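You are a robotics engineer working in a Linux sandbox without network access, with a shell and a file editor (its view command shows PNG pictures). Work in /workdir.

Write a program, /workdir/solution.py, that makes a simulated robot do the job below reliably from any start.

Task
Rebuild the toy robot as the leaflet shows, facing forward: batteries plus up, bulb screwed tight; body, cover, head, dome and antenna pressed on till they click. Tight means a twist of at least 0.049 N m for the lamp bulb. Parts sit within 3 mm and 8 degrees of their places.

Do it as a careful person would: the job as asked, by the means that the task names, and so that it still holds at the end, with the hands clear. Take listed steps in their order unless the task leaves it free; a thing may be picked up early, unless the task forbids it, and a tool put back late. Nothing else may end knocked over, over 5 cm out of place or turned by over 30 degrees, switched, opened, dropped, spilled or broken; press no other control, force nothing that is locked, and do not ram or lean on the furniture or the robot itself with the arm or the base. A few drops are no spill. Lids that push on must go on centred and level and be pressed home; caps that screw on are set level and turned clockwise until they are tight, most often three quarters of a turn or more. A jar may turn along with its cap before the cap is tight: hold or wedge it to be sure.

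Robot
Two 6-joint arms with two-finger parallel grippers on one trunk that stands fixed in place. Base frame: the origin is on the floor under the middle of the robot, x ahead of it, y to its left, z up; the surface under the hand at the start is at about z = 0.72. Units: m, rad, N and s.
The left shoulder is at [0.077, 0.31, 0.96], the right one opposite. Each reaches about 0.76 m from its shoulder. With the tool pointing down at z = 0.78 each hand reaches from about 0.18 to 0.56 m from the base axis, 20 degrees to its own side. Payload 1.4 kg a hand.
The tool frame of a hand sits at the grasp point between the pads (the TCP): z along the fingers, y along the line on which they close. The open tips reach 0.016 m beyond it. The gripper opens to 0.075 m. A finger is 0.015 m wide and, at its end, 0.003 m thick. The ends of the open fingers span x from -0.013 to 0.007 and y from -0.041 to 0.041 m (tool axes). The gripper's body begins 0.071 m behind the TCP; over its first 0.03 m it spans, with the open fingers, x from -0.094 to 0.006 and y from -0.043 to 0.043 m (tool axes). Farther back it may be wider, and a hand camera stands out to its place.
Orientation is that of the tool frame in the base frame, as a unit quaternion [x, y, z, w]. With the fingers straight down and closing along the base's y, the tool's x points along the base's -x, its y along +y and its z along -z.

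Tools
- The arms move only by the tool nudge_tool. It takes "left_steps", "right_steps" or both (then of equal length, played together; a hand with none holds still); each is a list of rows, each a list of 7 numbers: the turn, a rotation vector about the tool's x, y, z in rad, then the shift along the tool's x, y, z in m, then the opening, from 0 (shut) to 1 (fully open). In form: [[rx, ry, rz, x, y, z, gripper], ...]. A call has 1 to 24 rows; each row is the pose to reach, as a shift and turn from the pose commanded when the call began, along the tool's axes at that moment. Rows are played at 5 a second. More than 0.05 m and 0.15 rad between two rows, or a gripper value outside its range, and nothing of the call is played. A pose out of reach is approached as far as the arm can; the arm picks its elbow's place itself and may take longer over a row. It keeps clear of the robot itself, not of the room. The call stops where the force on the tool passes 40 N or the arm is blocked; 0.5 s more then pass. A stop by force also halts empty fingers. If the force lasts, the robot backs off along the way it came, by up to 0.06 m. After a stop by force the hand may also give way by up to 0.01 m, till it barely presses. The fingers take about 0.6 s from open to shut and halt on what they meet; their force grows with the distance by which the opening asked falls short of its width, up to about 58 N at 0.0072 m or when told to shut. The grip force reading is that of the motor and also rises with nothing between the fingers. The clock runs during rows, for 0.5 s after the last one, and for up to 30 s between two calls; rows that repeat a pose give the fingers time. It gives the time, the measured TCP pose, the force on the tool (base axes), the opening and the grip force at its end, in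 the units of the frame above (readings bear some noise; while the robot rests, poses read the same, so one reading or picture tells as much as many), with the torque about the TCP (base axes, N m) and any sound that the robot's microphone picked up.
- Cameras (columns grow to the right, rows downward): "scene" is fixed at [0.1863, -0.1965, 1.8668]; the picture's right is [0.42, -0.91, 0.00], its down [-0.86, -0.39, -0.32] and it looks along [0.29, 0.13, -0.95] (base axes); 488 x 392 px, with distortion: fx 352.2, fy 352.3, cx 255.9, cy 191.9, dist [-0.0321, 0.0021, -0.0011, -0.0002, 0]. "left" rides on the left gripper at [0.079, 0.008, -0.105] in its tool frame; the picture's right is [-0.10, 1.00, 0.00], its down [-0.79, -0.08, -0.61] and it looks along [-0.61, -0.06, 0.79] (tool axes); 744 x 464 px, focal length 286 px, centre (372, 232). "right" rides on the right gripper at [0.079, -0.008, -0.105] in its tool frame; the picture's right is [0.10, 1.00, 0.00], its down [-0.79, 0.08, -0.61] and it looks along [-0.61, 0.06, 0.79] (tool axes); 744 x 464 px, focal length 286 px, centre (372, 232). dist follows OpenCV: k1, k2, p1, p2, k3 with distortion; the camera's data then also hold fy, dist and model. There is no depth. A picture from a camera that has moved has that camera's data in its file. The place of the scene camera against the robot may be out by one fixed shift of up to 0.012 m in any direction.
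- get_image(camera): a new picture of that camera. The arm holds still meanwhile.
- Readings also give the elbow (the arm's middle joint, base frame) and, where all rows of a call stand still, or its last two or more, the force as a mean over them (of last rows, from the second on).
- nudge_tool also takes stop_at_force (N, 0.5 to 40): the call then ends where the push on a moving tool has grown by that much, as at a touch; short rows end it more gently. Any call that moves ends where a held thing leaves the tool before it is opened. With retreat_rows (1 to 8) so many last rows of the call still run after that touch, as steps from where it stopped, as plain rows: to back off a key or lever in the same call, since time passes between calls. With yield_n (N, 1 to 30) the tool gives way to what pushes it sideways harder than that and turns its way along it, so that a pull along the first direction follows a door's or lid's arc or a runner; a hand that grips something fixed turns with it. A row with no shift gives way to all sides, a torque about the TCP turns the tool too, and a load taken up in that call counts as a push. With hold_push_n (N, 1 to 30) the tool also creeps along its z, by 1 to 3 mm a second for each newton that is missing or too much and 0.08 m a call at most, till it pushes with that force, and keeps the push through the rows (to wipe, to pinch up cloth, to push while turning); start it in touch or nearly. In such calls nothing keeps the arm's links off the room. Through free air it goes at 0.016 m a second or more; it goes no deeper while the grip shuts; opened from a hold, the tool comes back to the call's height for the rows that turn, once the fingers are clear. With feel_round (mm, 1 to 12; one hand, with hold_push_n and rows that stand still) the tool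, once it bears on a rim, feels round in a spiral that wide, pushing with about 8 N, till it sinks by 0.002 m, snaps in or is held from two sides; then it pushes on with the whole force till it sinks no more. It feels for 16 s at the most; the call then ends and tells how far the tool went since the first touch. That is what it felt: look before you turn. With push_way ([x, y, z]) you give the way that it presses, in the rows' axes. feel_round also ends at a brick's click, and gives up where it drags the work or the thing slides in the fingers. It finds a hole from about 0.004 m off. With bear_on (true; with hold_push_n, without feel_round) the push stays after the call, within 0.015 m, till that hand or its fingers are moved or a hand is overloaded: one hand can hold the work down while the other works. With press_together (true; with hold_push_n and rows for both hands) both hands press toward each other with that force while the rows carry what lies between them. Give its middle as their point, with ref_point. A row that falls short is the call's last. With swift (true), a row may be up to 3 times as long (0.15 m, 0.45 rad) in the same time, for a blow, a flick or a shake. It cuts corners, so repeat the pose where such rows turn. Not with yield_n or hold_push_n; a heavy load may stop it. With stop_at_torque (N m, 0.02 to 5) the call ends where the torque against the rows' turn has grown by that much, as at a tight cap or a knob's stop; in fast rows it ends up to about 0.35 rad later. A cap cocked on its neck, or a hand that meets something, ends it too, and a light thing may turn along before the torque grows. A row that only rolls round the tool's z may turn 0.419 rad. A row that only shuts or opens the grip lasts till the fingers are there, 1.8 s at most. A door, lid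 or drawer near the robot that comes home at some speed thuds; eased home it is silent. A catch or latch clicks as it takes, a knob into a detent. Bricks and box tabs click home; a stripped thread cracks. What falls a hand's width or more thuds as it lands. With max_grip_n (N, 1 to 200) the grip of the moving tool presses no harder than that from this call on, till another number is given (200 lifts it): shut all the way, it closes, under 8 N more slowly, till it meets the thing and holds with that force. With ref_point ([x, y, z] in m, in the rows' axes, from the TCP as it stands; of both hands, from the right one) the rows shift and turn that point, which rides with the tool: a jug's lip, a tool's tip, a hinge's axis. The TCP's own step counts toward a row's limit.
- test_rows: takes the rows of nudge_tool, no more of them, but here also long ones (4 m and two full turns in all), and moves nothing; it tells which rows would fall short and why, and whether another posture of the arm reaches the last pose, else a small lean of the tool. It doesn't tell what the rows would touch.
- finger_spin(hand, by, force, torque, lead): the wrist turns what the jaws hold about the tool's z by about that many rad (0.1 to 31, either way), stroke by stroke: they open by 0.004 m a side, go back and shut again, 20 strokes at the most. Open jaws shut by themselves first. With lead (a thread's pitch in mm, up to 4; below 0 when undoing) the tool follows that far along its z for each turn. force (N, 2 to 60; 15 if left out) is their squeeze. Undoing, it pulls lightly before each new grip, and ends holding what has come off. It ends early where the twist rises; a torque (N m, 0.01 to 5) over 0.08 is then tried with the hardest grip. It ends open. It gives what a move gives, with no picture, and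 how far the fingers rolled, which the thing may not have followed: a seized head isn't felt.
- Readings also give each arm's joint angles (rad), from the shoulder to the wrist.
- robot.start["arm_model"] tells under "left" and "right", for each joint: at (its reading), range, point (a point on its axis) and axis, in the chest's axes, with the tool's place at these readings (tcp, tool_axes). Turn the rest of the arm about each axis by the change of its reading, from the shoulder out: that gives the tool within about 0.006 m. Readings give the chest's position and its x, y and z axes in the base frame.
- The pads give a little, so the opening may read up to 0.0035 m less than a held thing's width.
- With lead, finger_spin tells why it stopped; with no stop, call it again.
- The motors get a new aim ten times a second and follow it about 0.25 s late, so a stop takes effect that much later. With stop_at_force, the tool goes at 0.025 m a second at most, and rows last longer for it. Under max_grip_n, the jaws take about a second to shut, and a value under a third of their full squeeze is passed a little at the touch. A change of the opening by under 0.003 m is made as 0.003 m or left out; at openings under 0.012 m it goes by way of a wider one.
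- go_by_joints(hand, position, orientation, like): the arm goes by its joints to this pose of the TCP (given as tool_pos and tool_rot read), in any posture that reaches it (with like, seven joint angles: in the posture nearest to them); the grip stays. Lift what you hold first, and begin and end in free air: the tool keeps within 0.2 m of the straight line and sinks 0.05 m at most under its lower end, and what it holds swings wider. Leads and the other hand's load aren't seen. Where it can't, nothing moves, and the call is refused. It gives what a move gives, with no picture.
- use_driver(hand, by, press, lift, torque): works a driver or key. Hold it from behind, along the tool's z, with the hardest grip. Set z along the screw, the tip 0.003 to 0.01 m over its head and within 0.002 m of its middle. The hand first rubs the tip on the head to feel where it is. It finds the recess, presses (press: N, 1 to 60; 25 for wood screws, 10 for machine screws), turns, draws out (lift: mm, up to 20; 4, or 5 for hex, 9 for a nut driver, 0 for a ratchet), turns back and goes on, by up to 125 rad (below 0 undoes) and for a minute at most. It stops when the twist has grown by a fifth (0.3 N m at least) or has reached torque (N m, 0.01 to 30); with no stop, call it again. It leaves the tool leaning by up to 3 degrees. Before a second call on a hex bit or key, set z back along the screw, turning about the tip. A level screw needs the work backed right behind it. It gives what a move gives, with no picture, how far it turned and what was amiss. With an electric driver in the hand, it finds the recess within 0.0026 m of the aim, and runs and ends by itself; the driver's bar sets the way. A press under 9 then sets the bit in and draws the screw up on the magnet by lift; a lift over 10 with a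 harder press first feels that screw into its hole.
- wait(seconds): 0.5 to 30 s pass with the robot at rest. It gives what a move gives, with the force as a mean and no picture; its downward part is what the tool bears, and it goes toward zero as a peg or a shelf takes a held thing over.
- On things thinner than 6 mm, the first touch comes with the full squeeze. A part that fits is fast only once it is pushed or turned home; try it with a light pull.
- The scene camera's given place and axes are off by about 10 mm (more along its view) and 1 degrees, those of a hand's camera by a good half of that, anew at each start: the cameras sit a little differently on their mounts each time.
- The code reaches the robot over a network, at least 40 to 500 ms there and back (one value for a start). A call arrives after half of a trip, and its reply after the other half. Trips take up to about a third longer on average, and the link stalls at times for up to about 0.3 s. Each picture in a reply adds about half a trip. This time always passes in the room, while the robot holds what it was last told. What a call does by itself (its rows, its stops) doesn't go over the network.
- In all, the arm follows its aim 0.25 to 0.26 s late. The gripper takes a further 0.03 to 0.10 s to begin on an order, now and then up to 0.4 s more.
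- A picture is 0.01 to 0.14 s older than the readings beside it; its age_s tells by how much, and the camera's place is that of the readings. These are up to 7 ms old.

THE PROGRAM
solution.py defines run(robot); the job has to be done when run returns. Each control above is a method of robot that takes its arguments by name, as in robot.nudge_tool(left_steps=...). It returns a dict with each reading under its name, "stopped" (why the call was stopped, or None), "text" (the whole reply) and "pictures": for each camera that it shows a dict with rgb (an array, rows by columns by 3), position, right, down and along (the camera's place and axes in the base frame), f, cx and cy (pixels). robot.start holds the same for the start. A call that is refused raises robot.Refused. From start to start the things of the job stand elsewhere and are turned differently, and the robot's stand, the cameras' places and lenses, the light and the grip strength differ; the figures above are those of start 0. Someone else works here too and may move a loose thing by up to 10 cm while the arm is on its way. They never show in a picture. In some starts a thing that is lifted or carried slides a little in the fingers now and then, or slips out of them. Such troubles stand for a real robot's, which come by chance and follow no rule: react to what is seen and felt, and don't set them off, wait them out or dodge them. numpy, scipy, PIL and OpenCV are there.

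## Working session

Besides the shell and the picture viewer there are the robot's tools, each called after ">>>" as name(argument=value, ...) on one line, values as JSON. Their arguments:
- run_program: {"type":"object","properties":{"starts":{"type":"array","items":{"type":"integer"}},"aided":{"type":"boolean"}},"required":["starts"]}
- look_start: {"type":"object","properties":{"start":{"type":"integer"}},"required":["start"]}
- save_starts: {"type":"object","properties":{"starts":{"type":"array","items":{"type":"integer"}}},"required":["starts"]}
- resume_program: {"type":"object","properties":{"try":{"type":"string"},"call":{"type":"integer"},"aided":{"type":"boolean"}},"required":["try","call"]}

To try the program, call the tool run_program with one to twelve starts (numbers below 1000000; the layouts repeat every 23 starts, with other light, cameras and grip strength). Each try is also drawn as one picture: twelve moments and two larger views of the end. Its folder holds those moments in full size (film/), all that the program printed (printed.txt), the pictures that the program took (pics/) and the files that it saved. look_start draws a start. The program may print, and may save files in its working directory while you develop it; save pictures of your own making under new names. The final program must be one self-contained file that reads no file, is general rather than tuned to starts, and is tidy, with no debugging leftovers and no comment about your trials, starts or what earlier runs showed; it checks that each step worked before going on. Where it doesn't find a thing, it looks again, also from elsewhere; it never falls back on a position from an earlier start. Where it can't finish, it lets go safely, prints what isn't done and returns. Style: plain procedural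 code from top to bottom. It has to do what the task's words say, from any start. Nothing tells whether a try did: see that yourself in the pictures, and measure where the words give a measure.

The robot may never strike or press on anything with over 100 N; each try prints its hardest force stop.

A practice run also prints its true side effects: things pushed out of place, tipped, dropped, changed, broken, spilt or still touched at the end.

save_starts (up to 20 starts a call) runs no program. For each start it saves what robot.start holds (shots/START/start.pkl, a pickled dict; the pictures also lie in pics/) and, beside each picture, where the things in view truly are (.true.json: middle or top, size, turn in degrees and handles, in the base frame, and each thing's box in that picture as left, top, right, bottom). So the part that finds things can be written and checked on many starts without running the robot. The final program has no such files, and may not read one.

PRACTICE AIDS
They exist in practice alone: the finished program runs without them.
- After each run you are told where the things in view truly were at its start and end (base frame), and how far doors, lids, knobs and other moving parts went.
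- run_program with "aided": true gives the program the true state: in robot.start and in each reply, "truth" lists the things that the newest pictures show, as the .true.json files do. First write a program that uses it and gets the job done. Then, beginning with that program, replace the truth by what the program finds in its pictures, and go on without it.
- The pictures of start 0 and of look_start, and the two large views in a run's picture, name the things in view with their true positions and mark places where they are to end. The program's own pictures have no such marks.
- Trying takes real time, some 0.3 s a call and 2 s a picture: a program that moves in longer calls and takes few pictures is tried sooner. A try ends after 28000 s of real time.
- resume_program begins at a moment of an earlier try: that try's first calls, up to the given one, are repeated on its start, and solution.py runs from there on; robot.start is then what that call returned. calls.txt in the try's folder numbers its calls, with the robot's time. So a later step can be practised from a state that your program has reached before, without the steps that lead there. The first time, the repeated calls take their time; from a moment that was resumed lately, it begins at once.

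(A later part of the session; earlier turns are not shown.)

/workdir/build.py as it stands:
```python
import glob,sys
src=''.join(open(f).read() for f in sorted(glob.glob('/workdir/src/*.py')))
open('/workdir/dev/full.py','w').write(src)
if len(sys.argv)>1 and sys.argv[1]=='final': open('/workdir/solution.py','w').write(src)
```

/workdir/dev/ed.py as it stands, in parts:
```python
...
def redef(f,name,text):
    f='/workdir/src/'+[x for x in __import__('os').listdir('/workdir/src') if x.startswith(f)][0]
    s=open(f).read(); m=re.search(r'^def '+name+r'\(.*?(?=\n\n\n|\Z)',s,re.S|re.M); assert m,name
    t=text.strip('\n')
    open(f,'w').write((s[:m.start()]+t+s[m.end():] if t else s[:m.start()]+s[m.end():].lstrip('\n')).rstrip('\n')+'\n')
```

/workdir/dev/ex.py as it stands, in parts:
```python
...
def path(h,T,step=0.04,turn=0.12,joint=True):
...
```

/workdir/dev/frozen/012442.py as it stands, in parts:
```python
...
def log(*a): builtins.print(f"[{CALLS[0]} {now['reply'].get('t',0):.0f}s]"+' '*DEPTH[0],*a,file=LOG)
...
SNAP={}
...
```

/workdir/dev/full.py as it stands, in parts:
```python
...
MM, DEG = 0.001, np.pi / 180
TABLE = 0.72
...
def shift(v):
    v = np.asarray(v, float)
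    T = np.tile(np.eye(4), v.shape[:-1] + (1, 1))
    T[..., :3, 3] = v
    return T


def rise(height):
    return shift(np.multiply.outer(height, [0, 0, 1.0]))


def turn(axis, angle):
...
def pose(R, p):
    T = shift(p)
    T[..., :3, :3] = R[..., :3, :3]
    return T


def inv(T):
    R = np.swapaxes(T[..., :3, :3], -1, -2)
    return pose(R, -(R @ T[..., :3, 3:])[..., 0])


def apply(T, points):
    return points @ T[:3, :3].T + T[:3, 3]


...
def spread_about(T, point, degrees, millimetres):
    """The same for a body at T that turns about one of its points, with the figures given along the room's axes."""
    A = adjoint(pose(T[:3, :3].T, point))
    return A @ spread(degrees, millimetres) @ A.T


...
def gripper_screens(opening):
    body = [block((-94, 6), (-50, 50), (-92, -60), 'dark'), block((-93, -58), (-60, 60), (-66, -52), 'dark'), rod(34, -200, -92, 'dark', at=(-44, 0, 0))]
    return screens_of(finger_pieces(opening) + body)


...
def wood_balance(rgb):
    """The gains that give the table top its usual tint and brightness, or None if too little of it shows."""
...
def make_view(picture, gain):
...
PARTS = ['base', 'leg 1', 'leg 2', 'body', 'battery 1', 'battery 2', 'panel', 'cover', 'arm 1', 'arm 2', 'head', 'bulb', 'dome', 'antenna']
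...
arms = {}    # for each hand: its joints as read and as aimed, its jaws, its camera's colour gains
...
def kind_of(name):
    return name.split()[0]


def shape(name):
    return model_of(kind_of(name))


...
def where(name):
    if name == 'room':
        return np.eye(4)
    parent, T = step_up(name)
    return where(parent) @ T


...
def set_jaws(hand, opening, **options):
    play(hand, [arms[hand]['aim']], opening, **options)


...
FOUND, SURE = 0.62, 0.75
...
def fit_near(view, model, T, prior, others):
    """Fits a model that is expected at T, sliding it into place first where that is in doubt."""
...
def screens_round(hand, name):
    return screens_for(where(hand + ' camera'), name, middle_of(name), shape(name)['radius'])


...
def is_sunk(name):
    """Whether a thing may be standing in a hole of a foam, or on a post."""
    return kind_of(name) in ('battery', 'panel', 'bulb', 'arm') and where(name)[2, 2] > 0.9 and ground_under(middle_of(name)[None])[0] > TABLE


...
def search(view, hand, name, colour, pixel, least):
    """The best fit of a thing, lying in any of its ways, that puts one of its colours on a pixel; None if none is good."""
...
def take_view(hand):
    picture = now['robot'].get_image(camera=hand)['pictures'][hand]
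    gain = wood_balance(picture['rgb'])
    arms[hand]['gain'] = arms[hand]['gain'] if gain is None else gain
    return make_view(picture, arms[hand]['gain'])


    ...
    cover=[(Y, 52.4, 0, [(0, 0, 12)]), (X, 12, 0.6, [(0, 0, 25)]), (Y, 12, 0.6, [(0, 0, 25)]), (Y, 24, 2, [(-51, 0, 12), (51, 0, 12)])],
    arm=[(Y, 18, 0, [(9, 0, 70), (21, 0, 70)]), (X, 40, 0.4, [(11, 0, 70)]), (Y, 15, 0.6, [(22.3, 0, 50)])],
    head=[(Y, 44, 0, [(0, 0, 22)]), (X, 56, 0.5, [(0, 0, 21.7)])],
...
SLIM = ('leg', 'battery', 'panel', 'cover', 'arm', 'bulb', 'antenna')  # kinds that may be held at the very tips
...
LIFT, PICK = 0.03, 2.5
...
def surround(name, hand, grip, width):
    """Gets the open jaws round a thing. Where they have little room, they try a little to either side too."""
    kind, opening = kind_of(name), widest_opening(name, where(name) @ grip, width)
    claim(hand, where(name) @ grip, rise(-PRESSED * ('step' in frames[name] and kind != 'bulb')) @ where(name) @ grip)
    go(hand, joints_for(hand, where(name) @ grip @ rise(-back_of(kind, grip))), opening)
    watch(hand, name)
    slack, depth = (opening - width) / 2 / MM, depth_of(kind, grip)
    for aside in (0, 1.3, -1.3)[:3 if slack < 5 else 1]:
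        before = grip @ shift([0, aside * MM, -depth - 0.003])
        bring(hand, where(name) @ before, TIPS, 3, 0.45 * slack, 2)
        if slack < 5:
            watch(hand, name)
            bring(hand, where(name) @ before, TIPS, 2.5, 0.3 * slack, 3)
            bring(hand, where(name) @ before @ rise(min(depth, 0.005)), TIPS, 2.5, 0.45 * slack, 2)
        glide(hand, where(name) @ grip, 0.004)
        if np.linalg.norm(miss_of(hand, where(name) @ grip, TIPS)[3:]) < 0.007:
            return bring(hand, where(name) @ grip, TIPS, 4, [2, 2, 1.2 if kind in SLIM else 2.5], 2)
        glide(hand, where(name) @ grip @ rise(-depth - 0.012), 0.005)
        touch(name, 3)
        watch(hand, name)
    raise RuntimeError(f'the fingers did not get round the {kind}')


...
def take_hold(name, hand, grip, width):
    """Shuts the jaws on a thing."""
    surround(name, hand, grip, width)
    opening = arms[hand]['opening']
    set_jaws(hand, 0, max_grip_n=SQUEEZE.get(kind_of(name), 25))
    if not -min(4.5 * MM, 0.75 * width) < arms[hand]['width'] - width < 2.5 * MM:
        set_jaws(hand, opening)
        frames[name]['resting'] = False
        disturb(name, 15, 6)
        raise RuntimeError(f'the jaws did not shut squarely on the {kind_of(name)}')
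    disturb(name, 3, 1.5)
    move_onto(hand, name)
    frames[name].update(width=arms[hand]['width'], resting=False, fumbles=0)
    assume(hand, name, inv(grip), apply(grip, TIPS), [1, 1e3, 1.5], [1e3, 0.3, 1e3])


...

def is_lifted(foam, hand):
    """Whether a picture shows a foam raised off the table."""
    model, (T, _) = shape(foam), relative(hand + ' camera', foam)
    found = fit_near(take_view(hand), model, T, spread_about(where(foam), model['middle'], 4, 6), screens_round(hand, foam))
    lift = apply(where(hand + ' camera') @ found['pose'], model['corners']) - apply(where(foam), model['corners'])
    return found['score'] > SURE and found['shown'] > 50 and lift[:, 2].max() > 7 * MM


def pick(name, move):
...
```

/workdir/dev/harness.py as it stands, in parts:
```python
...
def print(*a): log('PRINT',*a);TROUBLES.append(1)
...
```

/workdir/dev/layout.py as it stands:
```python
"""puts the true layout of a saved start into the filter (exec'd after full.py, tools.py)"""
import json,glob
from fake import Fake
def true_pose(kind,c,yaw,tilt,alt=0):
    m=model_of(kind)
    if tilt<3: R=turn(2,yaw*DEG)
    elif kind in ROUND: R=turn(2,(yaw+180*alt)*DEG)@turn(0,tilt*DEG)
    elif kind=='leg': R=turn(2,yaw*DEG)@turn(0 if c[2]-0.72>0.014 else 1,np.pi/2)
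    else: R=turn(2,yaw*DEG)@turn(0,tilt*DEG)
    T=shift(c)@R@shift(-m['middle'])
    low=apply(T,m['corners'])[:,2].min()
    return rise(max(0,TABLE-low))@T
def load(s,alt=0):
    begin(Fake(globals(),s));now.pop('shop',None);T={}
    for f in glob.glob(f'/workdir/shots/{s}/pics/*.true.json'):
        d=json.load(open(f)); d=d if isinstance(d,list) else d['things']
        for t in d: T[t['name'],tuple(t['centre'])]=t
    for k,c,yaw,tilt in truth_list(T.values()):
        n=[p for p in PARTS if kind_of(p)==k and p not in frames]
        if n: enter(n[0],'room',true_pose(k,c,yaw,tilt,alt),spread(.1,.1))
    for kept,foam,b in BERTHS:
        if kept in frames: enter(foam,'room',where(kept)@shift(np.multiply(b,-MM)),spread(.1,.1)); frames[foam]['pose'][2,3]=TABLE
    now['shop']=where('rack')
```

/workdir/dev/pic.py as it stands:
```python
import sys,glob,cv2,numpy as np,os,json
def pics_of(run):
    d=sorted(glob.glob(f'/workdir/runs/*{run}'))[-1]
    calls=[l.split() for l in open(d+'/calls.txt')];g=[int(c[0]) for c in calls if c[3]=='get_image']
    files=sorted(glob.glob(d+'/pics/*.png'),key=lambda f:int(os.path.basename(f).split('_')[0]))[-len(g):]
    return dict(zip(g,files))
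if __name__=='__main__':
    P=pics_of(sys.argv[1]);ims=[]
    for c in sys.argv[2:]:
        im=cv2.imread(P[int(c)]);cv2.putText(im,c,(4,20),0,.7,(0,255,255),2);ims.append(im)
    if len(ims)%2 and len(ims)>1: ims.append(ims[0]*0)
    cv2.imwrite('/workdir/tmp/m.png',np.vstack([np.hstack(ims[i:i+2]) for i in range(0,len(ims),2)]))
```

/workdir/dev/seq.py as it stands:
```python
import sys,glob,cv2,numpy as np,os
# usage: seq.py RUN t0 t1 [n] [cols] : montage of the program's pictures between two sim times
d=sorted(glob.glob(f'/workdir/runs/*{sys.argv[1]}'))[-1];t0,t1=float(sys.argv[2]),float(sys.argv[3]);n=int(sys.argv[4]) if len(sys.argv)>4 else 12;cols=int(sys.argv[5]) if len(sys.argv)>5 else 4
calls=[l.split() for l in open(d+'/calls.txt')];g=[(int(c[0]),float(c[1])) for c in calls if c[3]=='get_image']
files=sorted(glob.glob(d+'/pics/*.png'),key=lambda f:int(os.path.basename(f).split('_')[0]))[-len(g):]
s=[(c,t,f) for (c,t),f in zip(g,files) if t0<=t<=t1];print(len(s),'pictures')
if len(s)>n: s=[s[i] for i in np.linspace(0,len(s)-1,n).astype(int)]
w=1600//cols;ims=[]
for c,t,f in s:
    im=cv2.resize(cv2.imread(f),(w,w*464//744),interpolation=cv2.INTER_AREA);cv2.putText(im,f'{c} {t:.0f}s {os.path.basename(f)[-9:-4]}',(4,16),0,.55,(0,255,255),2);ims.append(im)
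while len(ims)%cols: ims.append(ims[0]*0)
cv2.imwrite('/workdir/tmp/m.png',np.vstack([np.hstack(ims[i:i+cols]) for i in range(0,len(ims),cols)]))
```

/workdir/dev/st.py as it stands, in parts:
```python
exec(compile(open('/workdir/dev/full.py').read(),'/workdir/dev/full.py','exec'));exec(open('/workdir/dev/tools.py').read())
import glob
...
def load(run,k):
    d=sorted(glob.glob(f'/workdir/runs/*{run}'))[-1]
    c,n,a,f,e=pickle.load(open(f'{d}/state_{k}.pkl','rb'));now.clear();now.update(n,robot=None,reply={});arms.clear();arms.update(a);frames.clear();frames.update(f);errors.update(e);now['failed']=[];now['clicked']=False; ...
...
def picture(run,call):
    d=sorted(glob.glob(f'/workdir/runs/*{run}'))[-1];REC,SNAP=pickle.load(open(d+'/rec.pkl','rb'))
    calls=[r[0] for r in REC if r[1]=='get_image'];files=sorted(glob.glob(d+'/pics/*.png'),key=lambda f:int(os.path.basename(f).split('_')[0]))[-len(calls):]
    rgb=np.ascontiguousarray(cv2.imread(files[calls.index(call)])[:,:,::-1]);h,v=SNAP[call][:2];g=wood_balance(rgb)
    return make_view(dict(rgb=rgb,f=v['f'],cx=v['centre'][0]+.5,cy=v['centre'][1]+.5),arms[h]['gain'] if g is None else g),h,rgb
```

```bash
cd /workdir; export OMP_NUM_THREADS=1 OPENBLAS_NUM_THREADS=1; python - <<'E'
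import sys
sys.path.insert(0,'/workdir/dev'); from ed import *
sub('h',"(X, 40, 0.4, [(11, 0, 70)])","(X, 40, 0.4, [(11, 0, 71)])")
sub('i',"[2, 2, 1.2 if kind in SLIM else 2.5], 2)","[2, 2, 1.2 if kind in SLIM else 2.5], 2 + is_sunk(name))")
sub('i','''    """Shuts the jaws on a thing."""
    surround(name, hand, grip, width)
    opening = arms[hand]['opening']
''','''    """Shuts the jaws on a thing. On an arm they must read no wider than it is, or they have caught its post as well."""
    surround(name, hand, grip, width)
    opening, excess = arms[hand]['opening'], 0 if kind_of(name) == 'arm' and is_sunk(name) else 2.5 * MM
''')
sub('i',"arms[hand]['width'] - width < 2.5 * MM:\n        set_jaws(hand, opening)\n        frames","arms[hand]['width'] - width < excess:\n        set_jaws(hand, opening)\n        frames")
redef('i','is_lifted','''def is_lifted(foam, hand):
    """Whether a picture shows a foam raised off the table."""
    model, view, eye = shape(foam), take_view(hand), where(hand + ' camera')
    prior, others = spread_about(where(foam), model['middle'], 4, 6), screens_round(hand, foam)
    found = max((fit_near(view, model, inv(eye) @ rise(share * LIFT) @ where(foam), prior, others) for share in (0, 0.5, 1)), key=lambda found: found['score'])
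    lift = apply(eye @ found['pose'], model['corners']) - apply(where(foam), model['corners'])
    return found['score'] > FOUND and found['shown'] > 40 and lift[:, 2].max() > 7 * MM
''')
E
python build.py; cat > tmp/c.py <<'E'
exec(open('dev/st.py').read())
import json,sys
sys.path.insert(0,'dev');from pic import pics_of
def raw(run,c):
    f=pics_of(run)[c];j=json.load(open(f[:-3]+'json'));rgb=np.ascontiguousarray(cv2.imread(f)[:,:,::-1]);g=wood_balance(rgb)
    u,_,v=np.linalg.svd(np.array([j['right'],j['down'],j['along']]).T)
    return make_view(dict(rgb=rgb,f=j['f'],cx=j['cx'],cy=j['cy']),np.ones(3) if g is None else g),pose(u@v,j['position'])
def test(view,eye,W,others,tag):
    model=shape('rack') if 'rack' in tag else shape('tray');prior=spread_about(W,model['middle'],4,6);out=[]
    for share in (0,.5,1):
        f=fit_near(view,model,inv(eye)@rise(share*LIFT)@W,prior,others)
        out.append((round(f['score'],2),round(f['shown']),round((apply(eye@f['pose'],model['corners'])-apply(W,model['corners']))[:,2].max()*1e3,1)))
    b=max(out,key=lambda o:o[0]);print(tag,out,'LIFTED' if b[0]>FOUND and b[1]>40 and b[2]>7 else '')
if sys.argv[1]=='a':
  m=shape('rack')
  for a,b in ((519,527),(445,451)):
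    v,e=raw('030_start203',a);W=shift([.555,-.28,TABLE])@turn(2,-np.pi/2)
    f=max((fit_near(v,m,inv(e)@rise(z)@W,spread_about(W,m['middle'],4,15),[]) for z in (-.02,0,.02)),key=lambda f:f['score']);print('before',f['score']);W=e@f['pose']
    v,e=raw('030_start203',b);test(v,e,W,[],'rack %d'%b)
else:
  for run in sys.argv[2:]:
    d=glob.glob('runs/'+run)[0];REC,SNAP=pickle.load(open(d+'/rec.pkl','rb'));txt=open(d+'/log.txt').read().split('\n');import re
    step=0;pend=None
    for l in txt:
        m=re.search(r'STEP (\d+)',l)
        if m: step=int(m[1])
        m=re.search(r'\] +take_hold ((?:arm|battery|panel)[ \d]*)',l)
        if m: pend=m[1].strip()
        m=re.match(r'\[(\d+) .*look: ([lr])',l)
        if 'take_hold:' in l and pend: pend=(pend,)
        elif m and isinstance(pend,tuple):
            c=int(m[1]);n=pend[0];pend=None;load(run,step)
            if not is_sunk(n): continue
            v,h,rgb=picture(run,c);W=SNAP[c][2];foam='rack' if 'arm' in n else 'tray'
            if foam not in W: continue
            eye=W[h+' camera'];others=[(gripper_screens(round(SNAP[c][3][h]/MM)),inv(W[h])@eye,1*MM)]+[(shape(o)['screens'],inv(W[o])@eye,-.7*MM) for o in PARTS if o in W]
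            test(v,eye,W[foam],others,f'{run} {c} {n} {foam}')
E
python tmp/c.py a; python tmp/c.py b 026_start90 026_start69 026_start76 026_start77 026_start83 026_start84 026_start85 026_start86 026_start87 026_start92 023_start47 | cut -c1-150
```

```text
before 0.8822515271216187
rack 527 [(np.float64(0.7), 159, np.float64(18.8)), (np.float64(0.68), 162, np.float64(18.8)), (np.float64(0.54), 170, np.float64(35.9))] LIFTED
before 0.7630375958568849
rack 451 [(np.float64(0.79), 153, np.float64(0.4)), (np.float64(0.79), 153, np.float64(0.4)), (np.float64(0.57), 161, np.float64(27.0))] 
026_start90 280 battery 1 tray [(np.float64(0.93), 149, np.float64(0.2)), (np.float64(0.93), 149, np.float64(0.2)), (np.float64(0.73), 156, np.float64
026_start90 358 panel tray [(np.float64(0.95), 97, np.float64(0.6)), (np.float64(0.71), 97, np.float64(11.8)), (np.float64(0.73), 91, np.float64(23.0)
026_start90 448 arm 1 rack [(np.float64(0.89), 142, np.float64(17.2)), (np.float64(0.89), 142, np.float64(17.2)), (np.float64(0.63), 155, np.float64(3
026_start90 689 arm 2 rack [(np.float64(0.71), 106, np.float64(30.0)), (np.float64(0.71), 106, np.float64(30.0)), (np.float64(0.71), 106, np.float64(3
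026_start90 731 arm 2 rack [(np.float64(0.73), 92, np.float64(0.5)), (np.float64(0.73), 92, np.float64(0.5)), (np.float64(0.44), 103, np.float64(33.9)
026_start69 369 panel tray [(np.float64(0.96), 144, np.float64(0.2)), (np.float64(0.96), 144, np.float64(0.3)), (np.float64(0.75), 151, np.float64(16.
026_start69 479 arm 2 rack [(np.float64(0.87), 124, np.float64(1.3)), (np.float64(0.78), 125, np.float64(3.9)), (np.float64(0.61), 131, np.float64(29.
026_start69 536 arm 1 rack [(np.float64(0.88), 145, np.float64(0.8)), (np.float64(0.88), 145, np.float64(0.9)), (np.float64(0.53), 156, np.float64(41.
026_start76 357 panel tray [(np.float64(0.93), 97, np.float64(0.5)), (np.float64(0.77), 96, np.float64(9.8)), (np.float64(0.63), 95, np.float64(38.4))
026_start76 440 arm 1 rack [(np.float64(0.88), 140, np.float64(0.3)), (np.float64(0.88), 140, np.float64(0.3)), (np.float64(0.61), 137, np.float64(23.
026_start76 497 arm 2 rack [(np.float64(0.86), 152, np.float64(0.7)), (np.float64(0.86), 152, np.float64(0.8)), (np.float64(0.82), 153, np.float64(1.0
026_start77 441 battery 1 tray [(np.float64(0.92), 171, np.float64(0.7)), (np.float64(0.92), 171, np.float64(0.7)), (np.float64(0.74), 157, np.float64
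026_start77 484 battery 2 tray [(np.float64(0.9), 157, np.float64(0.2)), (np.float64(0.66), 154, np.float64(17.4)), (np.float64(0.61), 113, np.float64
026_start77 521 panel tray [(np.float64(0.9), 80, np.float64(0.2)), (np.float64(0.75), 75, np.float64(23.7)), (np.float64(0.81), 66, np.float64(24.4))
026_start77 602 arm 1 rack [(np.float64(0.94), 151, np.float64(-0.1)), (np.float64(0.94), 150, np.float64(0.0)), (np.float64(0.76), 156, np.float64(12
026_start77 653 arm 2 rack [(np.float64(0.93), 194, np.float64(0.4)), (np.float64(0.94), 194, np.float64(0.4)), (np.float64(0.71), 202, np.float64(17.
026_start83 335 battery 1 tray [(np.float64(0.94), 104, np.float64(0.8)), (np.float64(0.94), 104, np.float64(0.8)), (np.float64(0.72), 98, np.float64(
026_start83 375 panel tray [(np.float64(0.94), 90, np.float64(0.5)), (np.float64(0.78), 86, np.float64(26.4)), (np.float64(0.89), 72, np.float64(37.2)
026_start83 472 arm 1 rack [(np.float64(0.86), 144, np.float64(0.6)), (np.float64(0.86), 144, np.float64(0.7)), (np.float64(0.59), 149, np.float64(28.
026_start83 530 arm 2 rack [(np.float64(0.89), 106, np.float64(0.6)), (np.float64(0.89), 106, np.float64(0.6)), (np.float64(0.62), 101, np.float64(45.
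026_start84 284 battery 1 tray [(np.float64(0.88), 154, np.float64(0.6)), (np.float64(0.72), 156, np.float64(9.0)), (np.float64(0.56), 160, np.float64
026_start84 368 panel tray [(np.float64(0.94), 83, np.float64(0.5)), (np.float64(0.94), 83, np.float64(0.5)), (np.float64(0.74), 80, np.float64(29.1))
026_start84 450 arm 1 rack [(np.float64(0.9), 145, np.float64(0.7)), (np.float64(0.9), 145, np.float64(0.7)), (np.float64(0.57), 153, np.float64(22.7)
026_start84 508 arm 2 rack [(np.float64(0.87), 157, np.float64(0.8)), (np.float64(0.87), 157, np.float64(0.9)), (np.float64(0.87), 157, np.float64(0.9
026_start85 430 panel tray [(np.float64(0.87), 95, np.float64(0.8)), (np.float64(0.71), 96, np.float64(12.0)), (np.float64(0.64), 88, np.float64(21.8)
026_start85 527 arm 1 rack [(np.float64(0.9), 142, np.float64(0.5)), (np.float64(0.9), 141, np.float64(0.5)), (np.float64(0.58), 140, np.float64(25.9)
026_start85 596 arm 2 rack [(np.float64(0.89), 154, np.float64(0.6)), (np.float64(0.89), 154, np.float64(0.7)), (np.float64(0.43), 161, np.float64(39.
026_start86 295 battery 1 tray [(np.float64(0.93), 101, np.float64(0.5)), (np.float64(0.93), 101, np.float64(0.5)), (np.float64(0.6), 101, np.float64(
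026_start86 368 panel tray [(np.float64(0.93), 89, np.float64(1.1)), (np.float64(0.76), 88, np.float64(28.4)), (np.float64(0.77), 84, np.float64(22.8)
026_start86 458 arm 2 rack [(np.float64(0.87), 122, np.float64(1.4)), (np.float64(0.88), 122, np.float64(1.4)), (np.float64(0.64), 124, np.float64(16.
026_start86 517 arm 1 rack [(np.float64(0.88), 148, np.float64(0.8)), (np.float64(0.88), 148, np.float64(0.9)), (np.float64(0.55), 157, np.float64(41.
026_start87 274 battery 1 tray [(np.float64(0.95), 130, np.float64(0.7)), (np.float64(0.79), 131, np.float64(5.4)), (np.float64(0.68), 131, np.float64
026_start87 357 panel tray [(np.float64(0.94), 95, np.float64(0.2)), (np.float64(0.94), 95, np.float64(0.2)), (np.float64(0.69), 87, np.float64(34.3))
026_start87 440 arm 1 rack [(np.float64(0.9), 140, np.float64(0.5)), (np.float64(0.9), 140, np.float64(0.5)), (np.float64(0.61), 137, np.float64(27.4)
026_start87 502 arm 2 rack [(np.float64(0.89), 152, np.float64(0.5)), (np.float64(0.89), 152, np.float64(0.5)), (np.float64(0.67), 156, np.float64(14.
026_start92 376 panel tray [(np.float64(0.94), 150, np.float64(0.1)), (np.float64(0.94), 150, np.float64(0.5)), (np.float64(0.74), 134, np.float64(33.
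026_start92 462 arm 2 rack [(np.float64(0.87), 119, np.float64(0.8)), (np.float64(0.87), 119, np.float64(0.9)), (np.float64(0.64), 123, np.float64(20.
026_start92 532 arm 1 rack [(np.float64(0.88), 150, np.float64(-0.6)), (np.float64(0.88), 150, np.float64(-0.5)), (np.float64(0.52), 156, np.float64(2
023_start47 302 battery 1 tray [(np.float64(0.88), 177, np.float64(0.4)), (np.float64(0.81), 176, np.float64(0.9)), (np.float64(0.64), 180, np.float64
023_start47 414 panel tray [(np.float64(0.95), 160, np.float64(1.1)), (np.float64(0.76), 160, np.float64(3.3)), (np.float64(0.66), 152, np.float64(31.
023_start47 501 arm 2 rack [(np.float64(0.89), 121, np.float64(1.4)), (np.float64(0.89), 121, np.float64(1.5)), (np.float64(0.65), 125, np.float64(21.
023_start47 542 arm 1 rack [(np.float64(0.89), 154, np.float64(1.2)), (np.float64(0.89), 154, np.float64(1.2)), (np.float64(0.51), 152, np.float64(33.
```

```bash
cd /workdir; export OMP_NUM_THREADS=1 OPENBLAS_NUM_THREADS=1; python - <<'E'
import sys
sys.path.insert(0,'/workdir/dev'); from ed import *
redef('i','is_lifted','''def is_lifted(foam, hand):
    """Whether a picture shows a foam raised off the table."""
    model, view, eye = shape(foam), take_view(hand), where(hand + ' camera')
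    prior, others = spread_about(where(foam), model['middle'], 4, 6), screens_round(hand, foam)
    fits = [fit_near(view, model, inv(eye) @ rise(height) @ where(foam), prior, others) for height in (0, LIFT / 2, LIFT)]
    found = fits[np.argmax([found['score'] - 0.04 * k for k, found in enumerate(fits)])]
    lift = apply(eye @ found['pose'], model['corners']) - apply(where(foam), model['corners'])
    return found['score'] > FOUND and found['shown'] > 40 and lift[:, 2].max() > 7 * MM
''')
E
python build.py; python dev/seq.py 030_start205 1750 2450 28; cat dev/t_plan.py
```

```text
80 pictures
"""[ONLY=kinds DX= DROP=n SEED=] t_plan.py layouts...  offline planner; DROP puts the part at random"""
exec(compile(open('/workdir/dev/full.py').read(),'/workdir/dev/full.py','exec'));exec(open('/workdir/dev/tools.py').read());exec(open('/workdir/dev/layout.py').read())
def lean(T): return np.degrees(np.arccos(-T[2,2]))
ERR=int(os.environ.get('ERR',0));only=os.environ.get('ONLY');DROP=int(os.environ.get('DROP',0));ch=np.random.default_rng(int(os.environ.get('SEED',0)))
def solve(n,step):
    o='';p=plan(n,step)
    for k in range(9):
        if p: break
        w=way_out(n,step)
        if not w: break
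        if w[1]:
            s=w[1];m=middle_of(w[0]);frames[w[0]].setdefault('origin',m)
            d=untwist(shift(-m)@s['move']@shift(m))
            if ERR: d=d*np.r_[[ch.uniform(.6,1.2)]*3,[ch.uniform(.75,1.1)]*3]+[0,0,ch.normal(0,3)*DEG,*ch.normal(0,.002,2),0]
            for x in carried(w[0]): frames[x]['pose']=shift(m)@twist(d)@shift(-m)@where(x)
            if w[0]==n and not is_sunk(n):
                c=apply(where(n),shape(n)['corners']);g=ground_under(placed(where(n),thing_balls(n))[:,:3])
                if g.max()<TABLE+.001 and n=='body': frames[n]['pose']=shift([*middle_of(n)[:2],TABLE])@turn(2,np.arctan2(where(n)[1,0],where(n)[0,0]))@lying('body',(X,90))
            o+=f"{'PULL' if s['width']>0 else 'PUSH'} {w[0]} {np.round(s['way'][:2],1)} c{s['cost']:.1f} "
        else:
            p=plan(w[0],None);o+=f"PARK {w[0]} "
            if p: frames[w[0]]['pose']=p['target']
        p=plan(n,step)
    if not p: return o+'NONE'
    o+=f"{p['cost']:.1f}"
    for k in range(6):
        o+=f" {p['hand'][0]}{p['width']*1e3:.0f}:{lean(where(n)@p['turn']@p['grip']):.0f}>{lean(p['target']@p['grip']):.0f}"
        if p['last']: break
        frames[n]['pose']=p['target'];p=plan(n,step)
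        if not p: return o+' LOST'
    return o
def drop(n):
    kind=kind_of(n)
    while True:
        way=WAYS[kind][ch.integers(len(WAYS[kind]))]
        if (way==UP and kind in('panel','arm','bulb')) or (kind=='arm' and way==(Y,90)): continue
        x,y=ch.uniform(.27,.6),ch.uniform(-.42,.26);yaw=ch.uniform(0,360)
        T=shift([x,y,0])@turn(2,yaw*DEG)@lying(kind,way);g=ground_under(apply(T,shape(n)['corners']))
        if np.ptp(g): continue
        T=rise(g[0])@T
        if min(gap_to(shape(o),where(o),placed(rise(.002)@T,thing_balls(n))) for o in known() if o!=n)>0.001: frames[n]['pose']=T;return f'{way} {x:.3f} {y:.3f} {yaw:.0f} z{g[0]:.3f}'
if __name__=='__main__':
  for s in map(int,sys.argv[1:]):
    load(s);D=shift([float(os.environ.get('DX',0)),0,0]) if not ERR else shift([ch.uniform(-.022,.022),ch.uniform(-.012,.012),0]);[frames[n].update(pose=D@where(n)) for n in known()];now['shop']=D@now['shop'];[errors.update({h+' offset':ERR*ch.normal(0,[.7,.7,.7,2.5,2.5,2.5])*DEG}) for h in SIDE];t0=time.process_time();out=[];done=set()
    for step in STEPS:
        if step in HEADINGS:
            m=shift(middle_of('base'));M=m@turn(2,askew(HEADINGS[step]))@inv(m)
            for x in done: frames[x]['pose']=M@where(x)
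        names=sorted([n for n in known() if kind_of(n)==step[0] and n not in done],key=lambda n:middle_of(n)[0])
        if not names: n=[p for p in PARTS if kind_of(p)==step[0] and p not in frames][0];enter(n,'room',np.eye(4),spread(1,1));out.append('-')
        else:
            n=names[0]
            if not only or step[0] in only:
                for k in range(DROP):
                    b=beliefs();d=drop(n);print(s,n,d,'|',solve(n,step),flush=True);go_back_to(*b);[frames[x].pop('origin',0) for x in known()]
                if not DROP: out.append(f'{step[0][:4]} {solve(n,step)}')
        done.add(n);frames[n]['step']=step;frames[n]['pose']=where(step[1])@seat_of(step)
    print(s,np.round(D[:2,3]*1e3),np.round(np.degrees([errors[h+' offset'][3] for h in SIDE])),'cpu%.0f'%(time.process_time()-t0),' | '.join(out),flush=True)
```

View /workdir/tmp/m.png

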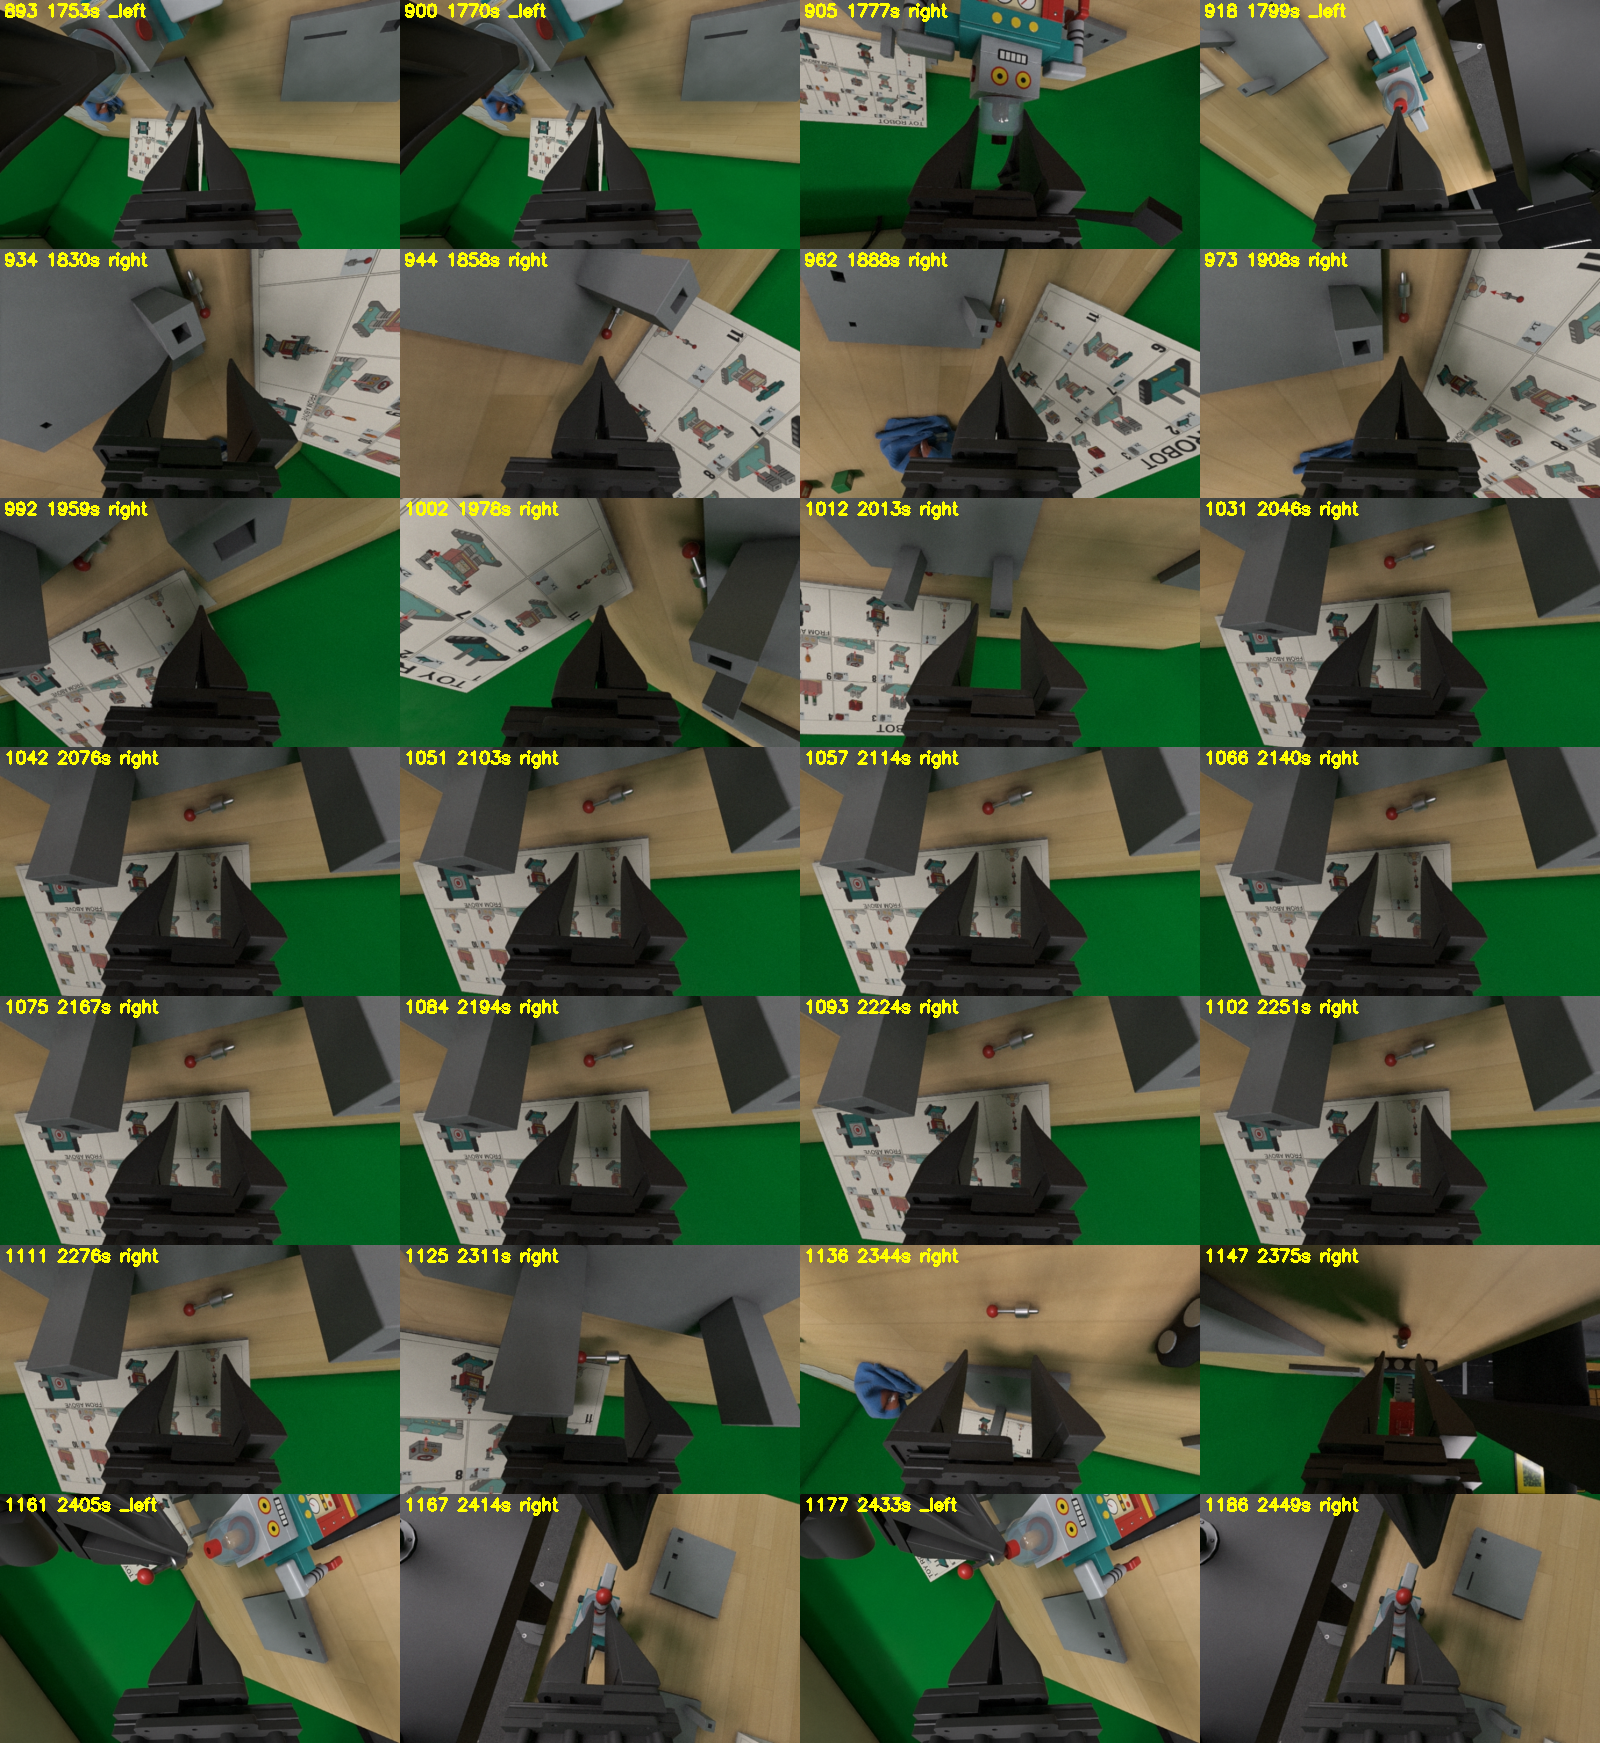

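```bash
cd /workdir; export OMP_NUM_THREADS=1 OPENBLAS_NUM_THREADS=1; (ONLY=antenna ERR=1 SEED=1 timeout 550 python dev/t_plan.py 21 21 21 21 21 21 21 21 > tmp/o1.txt 2>&1 &) ; ONLY=antenna ERR=1 SEED=2 timeout 550 python dev/t_plan.py 21 21 21 21 21 21 21 21 > tmp/o2.txt 2>&1; sleep 15; cat tmp/o1.txt tmp/o2.txt | cut -c1-330; cat src/e_room.py | sed -n 1,149p
```

```text
21 [ 1. 11.] [1. 1.] cpu71 ante PULL rack [-1. -0.] c0.1 PUSH antenna [-0. -1.] c0.7 PUSH rack [0.1 1. ] c0.0 9.7 r12:23>23 l12:45>45
21 [21.  0.] [5. 0.] cpu44 ante PULL rack [-1. -0.] c0.1 PUSH antenna [0. 1.] c0.7 NONE
21 [13. -7.] [-0. -3.] cpu74 ante PULL rack [-1. -0.] c0.1 PUSH antenna [-0.1 -1. ] c0.3 PUSH rack [0.2 1. ] c0.0 9.7 r12:23>23 l12:45>45
21 [12. -7.] [-2. -0.] cpu45 ante PULL rack [-1. -0.] c0.1 PUSH antenna [-0.  1.] c1.1 NONE
21 [ 2. -7.] [-2. -2.] cpu78 ante PULL rack [-1. -0.] c0.1 PUSH antenna [-0.1 -1. ] c0.1 PUSH antenna [-0.2 -1. ] c0.1 9.7 r12:23>23 l12:45>45
21 [11.  2.] [-3. -1.] cpu59 ante PULL rack [-1. -0.] c0.1 PUSH antenna [-0.  1.] c0.5 PUSH antenna [0. 1.] c0.7 NONE
21 [ 1. -5.] [ 5. -0.] cpu72 ante PULL rack [-1. -0.] c0.1 PUSH antenna [-0.1 -1. ] c0.2 PUSH rack [0.2 1. ] c0.0 9.7 r12:23>23 l12:45>45
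21 [-21.  -1.] [-4.  5.] cpu57 ante PULL rack [-1. -0.] c0.1 PUSH antenna [-0.1 -1. ] c0.1 9.6 r12:15>15 l12:45>45
21 [-10.  -5.] [ 3. -1.] cpu56 ante PULL rack [-1. -0.] c0.1 PUSH antenna [-0.  1.] c0.1 PUSH antenna [-0.  1.] c0.8 NONE
21 [-17.  -7.] [1. 1.] cpu69 ante PULL rack [-1. -0.] c0.1 PUSH antenna [ 0. -1.] c0.4 PUSH antenna [-0.1 -1. ] c0.3 9.9 r12:15>15 l12:45>45
21 [-4. -7.] [-0.  0.] cpu79 ante PULL rack [-1. -0.] c0.1 PUSH antenna [-0. -1.] c0.4 PUSH rack [0.1 1. ] c0.0 9.7 r12:23>23 l12:45>45
21 [-17. -11.] [-2. -2.] cpu90 ante PULL rack [-1. -0.] c0.1 PUSH rack [-0.1 -1. ] c0.0 PULL rack [-0.6  0.8] c0.1 PUSH antenna [ 0.1 -1. ] c0.2 10.9 r12:15>15 l12:45>45
21 [ 5. -3.] [-2.  2.] cpu79 ante PULL rack [-1. -0.] c0.1 PUSH antenna [-0.1  1. ] c0.5 PUSH antenna [-0.1  1. ] c0.8 PUSH rack [ 0. -1.] c0.1 NONE
21 [6. 5.] [-0. -1.] cpu87 ante PULL rack [-1. -0.] c0.1 PUSH antenna [-0.1 -1. ] c0.4 PUSH antenna [-0. -1.] c0.4 PUSH rack [0.1 1. ] c0.0 9.7 r12:23>23 l12:45>45
21 [ 9. -6.] [-2. -5.] cpu58 ante PULL rack [-1. -0.] c0.1 PUSH antenna [-0.1  1. ] c0.5 PUSH antenna [-0.1  1. ] c0.9 NONE


# ---------------------------------------------------------------- Keeping clear of things

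AMPLE = 0.03
APART = 0.01  # more room between the two arms
PLATE = (0.16, 0.86)  # how far forward and up the plate goes on which the arms stand
CHANCE = np.random.default_rng(1)


@functools.cache
def gripper_balls(opening):
    """Balls (x, y, z, radius) that fill the fingers and then the gripper's body and camera, for an opening in mm."""
    balls = []
    for z, count in ((13.5, 4), (9.5, 5), (5, 5), (0, 5), (-6, 5), (-13, 5), (-22, 4), (-32, 4), (-44, 3), (-57, 4)):
        x, inner, outer = np.reshape([np.interp(-z, -FINGER[:, 0], column) for column in FINGER[:, 1:].T], (2, 3)).T
        radius = (outer - inner) / 2
        ends = np.c_[x + radius * BOTH, inner + radius + opening / 2, [z, z], radius]
        balls += [ball * [1, s, 1, 1] for ball in np.linspace(*ends, count) for s in BOTH]
    balls += [(x, y, -77, 16) for x in (-80, -56, -32, -8) for y in (-34, -12, 12, 34)]
    balls += [(x, y, -60, 8) for x in (-84, -68) for y in np.linspace(-1, 1, 6) * max(30, opening / 2 + 13)]
    balls += [(-44, 0, z, 34) for z in (-110, -140, -170)] + [(0, 0, -105, 15), (25, 0, -108, 15), (52, 0, -112, 16), (88, 0, -116, 24)]
    return np.array(balls) * MM


def depth_of(kind, grips):
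    """How far back from each grip the fingers are clear of the thing."""
    model = model_of(kind)
    x, _, z, _ = np.moveaxis(placed(inv(grips), np.pad(np.vstack([model['skin'][:150, :3], model['corners']]), ((0, 0), (0, 1)))), -1, 0)
    return np.where(x < 9 * MM, 15 * MM + np.minimum(x + 7 * MM, 0) - z, 0).max(-1)


def back_of(kind, grips):
    """From how far back the hand sets out for each grip."""
    return np.maximum(depth_of(kind, grips) + 0.012, 0.03)


def placed(T, balls):
    points = balls[:, :3] @ np.swapaxes(T[..., :3, :3], -1, -2) + T[..., None, :3, 3]
    return np.concatenate([points, np.broadcast_to(balls[:, 3:], points.shape[:-1] + (1,))], -1)


def thing_balls(name):
    points = np.vstack([shape(name)['skin'][:60, :3], shape(name)['corners'][::len(shape(name)['corners']) // 24 + 1]])
    return np.c_[points, np.zeros(len(points))]


def hand_balls(hand):
    """The gripper and what it holds, in the tool's frame."""
    load = [placed(frames[name]['pose'], thing_balls(name)) for name in riding(hand)]
    return np.vstack([gripper_balls(round(arms[hand]['width'] / MM))] + load)


def arm_balls(hand, q):
    links = link_poses(hand, q + joint_error(hand, q))
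    elbow, wrist, last = (links[i][..., :3, 3] for i in (2, 3, 4))
    points = np.stack([elbow + (wrist - elbow) * k / 4 for k in range(5)] + [last], -2)
    motors = placed(links[3], np.array([(60, 0, -40, 30)]) * MM), placed(links[4], np.array([(70, 0, -5, 36)]) * MM)
    return np.concatenate([np.concatenate([points, np.full(points.shape[:-1] + (1,), 0.045)], -1), *motors], -2)


def all_balls(hand, q):
    return np.concatenate([placed(tool_at(hand, q), hand_balls(hand)), arm_balls(hand, q)], -2)


def gap_to(model, T, balls):
    """The least distance from each set of balls to a model at T, up to an ample one."""
    flat, prisms = balls.reshape(-1, 4), model['prisms'].T[..., None]
    points, gap = T[:3, :3].T @ flat[:, :3].T + inv(T)[:3, 3:], np.full(len(flat), AMPLE)
    low, high = model['corners'].min(0)[:, None], model['corners'].max(0)[:, None]
    near = np.flatnonzero(np.maximum(low - points, points - high).max(0) < flat[:, 3] + AMPLE)
    x, y, z = np.abs(points[:, None, near] - prisms[:3]) - prisms[3:6]
    side = np.sqrt(np.maximum(x, 0) ** 2 + np.maximum(y, 0) ** 2) + np.minimum(np.maximum(x, y), 0) - prisms[6]
    distance = np.sqrt(np.maximum(side, 0) ** 2 + np.maximum(z, 0) ** 2) + np.minimum(np.maximum(side, z), 0)
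    gap[near] = np.minimum(AMPLE, distance.min(0) - flat[near, 3])
    return gap.reshape(balls.shape[:-1]).min(-1)


def gap_to_room(balls, leave_out=()):
    """The same to the table, the robot's plate and shoulders, and all that stands about."""
    x, y, z, radius = np.moveaxis(balls, -1, 0)
    plate = np.max([x - PLATE[0], z - PLATE[1], 0.71 * (x + z - sum(PLATE))], 0)
    shoulders = np.maximum(np.hypot(x - 0.06, np.abs(y) - 0.3) - 0.05, z - 1.05)
    gap = np.minimum((np.min([z - TABLE, plate, shoulders], 0) - radius).min(-1), AMPLE)
    low, high = np.array([((along - radius).min(), (along + radius).max()) for along in (x, y, z)]).T
    for name in known() + ['shop'] * ('shop' in now):
        T = now['shop'] if name == 'shop' else where(name)
        middle = apply(T, shape(name)['middle'])
        if name not in leave_out and np.linalg.norm(middle - np.clip(middle, low, high)) < shape(name)['radius'] + AMPLE:
            gap = np.minimum(gap, gap_to(shape(name), T, balls))
    return gap


def gap_to_arm(hand, q, balls):
    """The same to an arm at these joint angles."""
    own = hand_balls(hand)
    own = np.vstack([placed(tool_at(hand, q), own[(own[:, 3] > 0.005) | (np.arange(len(own)) % 5 == 0)]), arm_balls(hand, q)])
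    flat = balls.reshape(-1, 4)
    gap = np.full(len(flat), AMPLE)
    reach = flat[:, 3:] + 0.045 + APART + AMPLE
    near = np.flatnonzero(((flat[:, :3] > own[:, :3].min(0) - reach) & (flat[:, :3] < own[:, :3].max(0) + reach)).all(1))
    gap[near] = np.minimum(AMPLE, (cdist(flat[near, :3], own[:, :3]) - own[:, 3]).min(1) - flat[near, 3] - APART)
    return gap.reshape(balls.shape[:-1]).min(-1)


def gap_at(hand, q, other_arm=True):
    """How clear of everything the arm, with its jaws and load as they are, would be at these joint angles."""
    balls = all_balls(hand, q)
    gap = gap_to_room(balls, riding(hand) + riding(OTHER[hand]))
    return np.minimum(gap, gap_to_arm(OTHER[hand], arms[OTHER[hand]]['q'], balls)) if other_arm else gap


def travel_of(a, b):
    """About how far (m) the gripper goes between two sets of joint angles."""
    return np.linalg.norm((a - b) * [0.45, 0.45, 0.35, 0.2, 0.17, 0.1], axis=-1)


def find_way(hand, goal, margin):
    """Closely spaced joint angles that lead clear of everything to the goal, and the gap at each; None if there is no way."""
    ends = np.array([arms[hand]['q'], goal])
    tools, end_gaps = tool_at(hand, ends), gap_at(hand, ends)
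    if end_gaps[1] < -2 * MM:
        return None
    inward = unit((shoulder(hand) - tools[:, :3, 3]) * [1, 1, 0])
    asides = [shift(inward * back + [0, 0, up]) @ tools for up in (0.02, 0.05, 0.1, 0.17) for back in (0, 0.04, 0.12)]
    asides += [tools @ rise(-back) for back in (0.03, 0.07, 0.12)]
    raised = [ends + angle * np.array([0, -1, 0.6, 0, 0, 0]) for angle in (0.1, 0.25)]
    strays = ends[0] + CHANCE.random((50, 1)) * (ends[1] - ends[0]) + CHANCE.normal([0, -0.4, 0.1, 0, 0, 0], 0.3, (50, 6))
    nodes = np.vstack([joints_for(hand, np.vstack(asides)), *raised, strays, *arms[hand]['trail']])
    nodes = nodes[leeway(nodes) > 0.05]
    nodes = np.vstack([ends, nodes[gap_at(hand, nodes) > min(0.008, end_gaps.min())]])
    cost, legs = travel_of(nodes[:, None], nodes) + 0.04, {}
    for _ in range(150):
        came_from, route = dijkstra(cost, indices=1, return_predecessors=True)[1], [0]
        while route[-1] > 1 or len(route) == 1:
            route.append(came_from[route[-1]])
        if route[-1] < 0:
            return None
        for a, b in zip(route, route[1:]):
            if (a, b) not in legs:
                q = np.linspace(nodes[a], nodes[b], int(travel_of(nodes[a], nodes[b]) / 0.008) + 2)[1:]
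                legs[a, b] = q, gap_at(hand, q)
                needed = np.minimum(margin, (end_gaps - 2 * MM + 8 * margin * travel_of(q[:, None], ends)).min(1))
                if (legs[a, b][1] < needed).any():
                    cost[a, b] = cost[b, a] = np.inf
                    break
        else:
            return [np.concatenate(part) for part in zip(*[legs[leg] for leg in zip(route, route[1:])])]
    return None
```

```bash
cd /workdir; cat dev/layout.py; python dev/pic.py 030_start205 934 973 1031 1125 2>&1; grep -h -o '"name": "antenna"[^}]*' shots/21/pics/000_scene.true.json shots/20/pics/000_scene.true.json 2>/dev/null| head -3; ls shots/21 shots/21/pics
```

```text
"""puts the true layout of a saved start into the filter (exec'd after full.py, tools.py)"""
import json,glob
from fake import Fake
def true_pose(kind,c,yaw,tilt,alt=0):
    m=model_of(kind)
    if tilt<3: R=turn(2,yaw*DEG)
    elif kind in ROUND: R=turn(2,(yaw+180*alt)*DEG)@turn(0,tilt*DEG)
    elif kind=='leg': R=turn(2,yaw*DEG)@turn(0 if c[2]-0.72>0.014 else 1,np.pi/2)
    else: R=turn(2,yaw*DEG)@turn(0,tilt*DEG)
    T=shift(c)@R@shift(-m['middle'])
    low=apply(T,m['corners'])[:,2].min()
    return rise(max(0,TABLE-low))@T
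def load(s,alt=0):
    begin(Fake(globals(),s));now.pop('shop',None);T={}
    for f in glob.glob(f'/workdir/shots/{s}/pics/*.true.json'):
        d=json.load(open(f)); d=d if isinstance(d,list) else d['things']
        for t in d: T[t['name'],tuple(t['centre'])]=t
    for k,c,yaw,tilt in truth_list(T.values()):
        n=[p for p in PARTS if kind_of(p)==k and p not in frames]
        if n: enter(n[0],'room',true_pose(k,c,yaw,tilt,alt),spread(.1,.1))
    for kept,foam,b in BERTHS:
        if kept in frames: enter(foam,'room',where(kept)@shift(np.multiply(b,-MM)),spread(.1,.1)); frames[foam]['pose'][2,3]=TABLE
    now['shop']=where('rack')
"name": "antenna", "centre": [0.668, -0.275, 0.726], "size": [0.012, 0.012, 0.048], "yaw": 94.0, "tilt": 90, "foot_top_z": [0.72, 0.732], "box": [323, 224, 337, 236]
"name": "antenna", "centre": [0.447, -0.332, 0.726], "size": [0.012, 0.012, 0.048], "yaw": 81.0, "tilt": 90, "foot_top_z": [0.72, 0.732], "box": [313, 225, 326, 231]
shots/21:
pics
start.pkl

shots/21/pics:
000_left.json
000_left.png
000_left.true.json
000_right.json
000_right.png
000_right.true.json
000_scene.json
000_scene.png
000_scene.true.json
```

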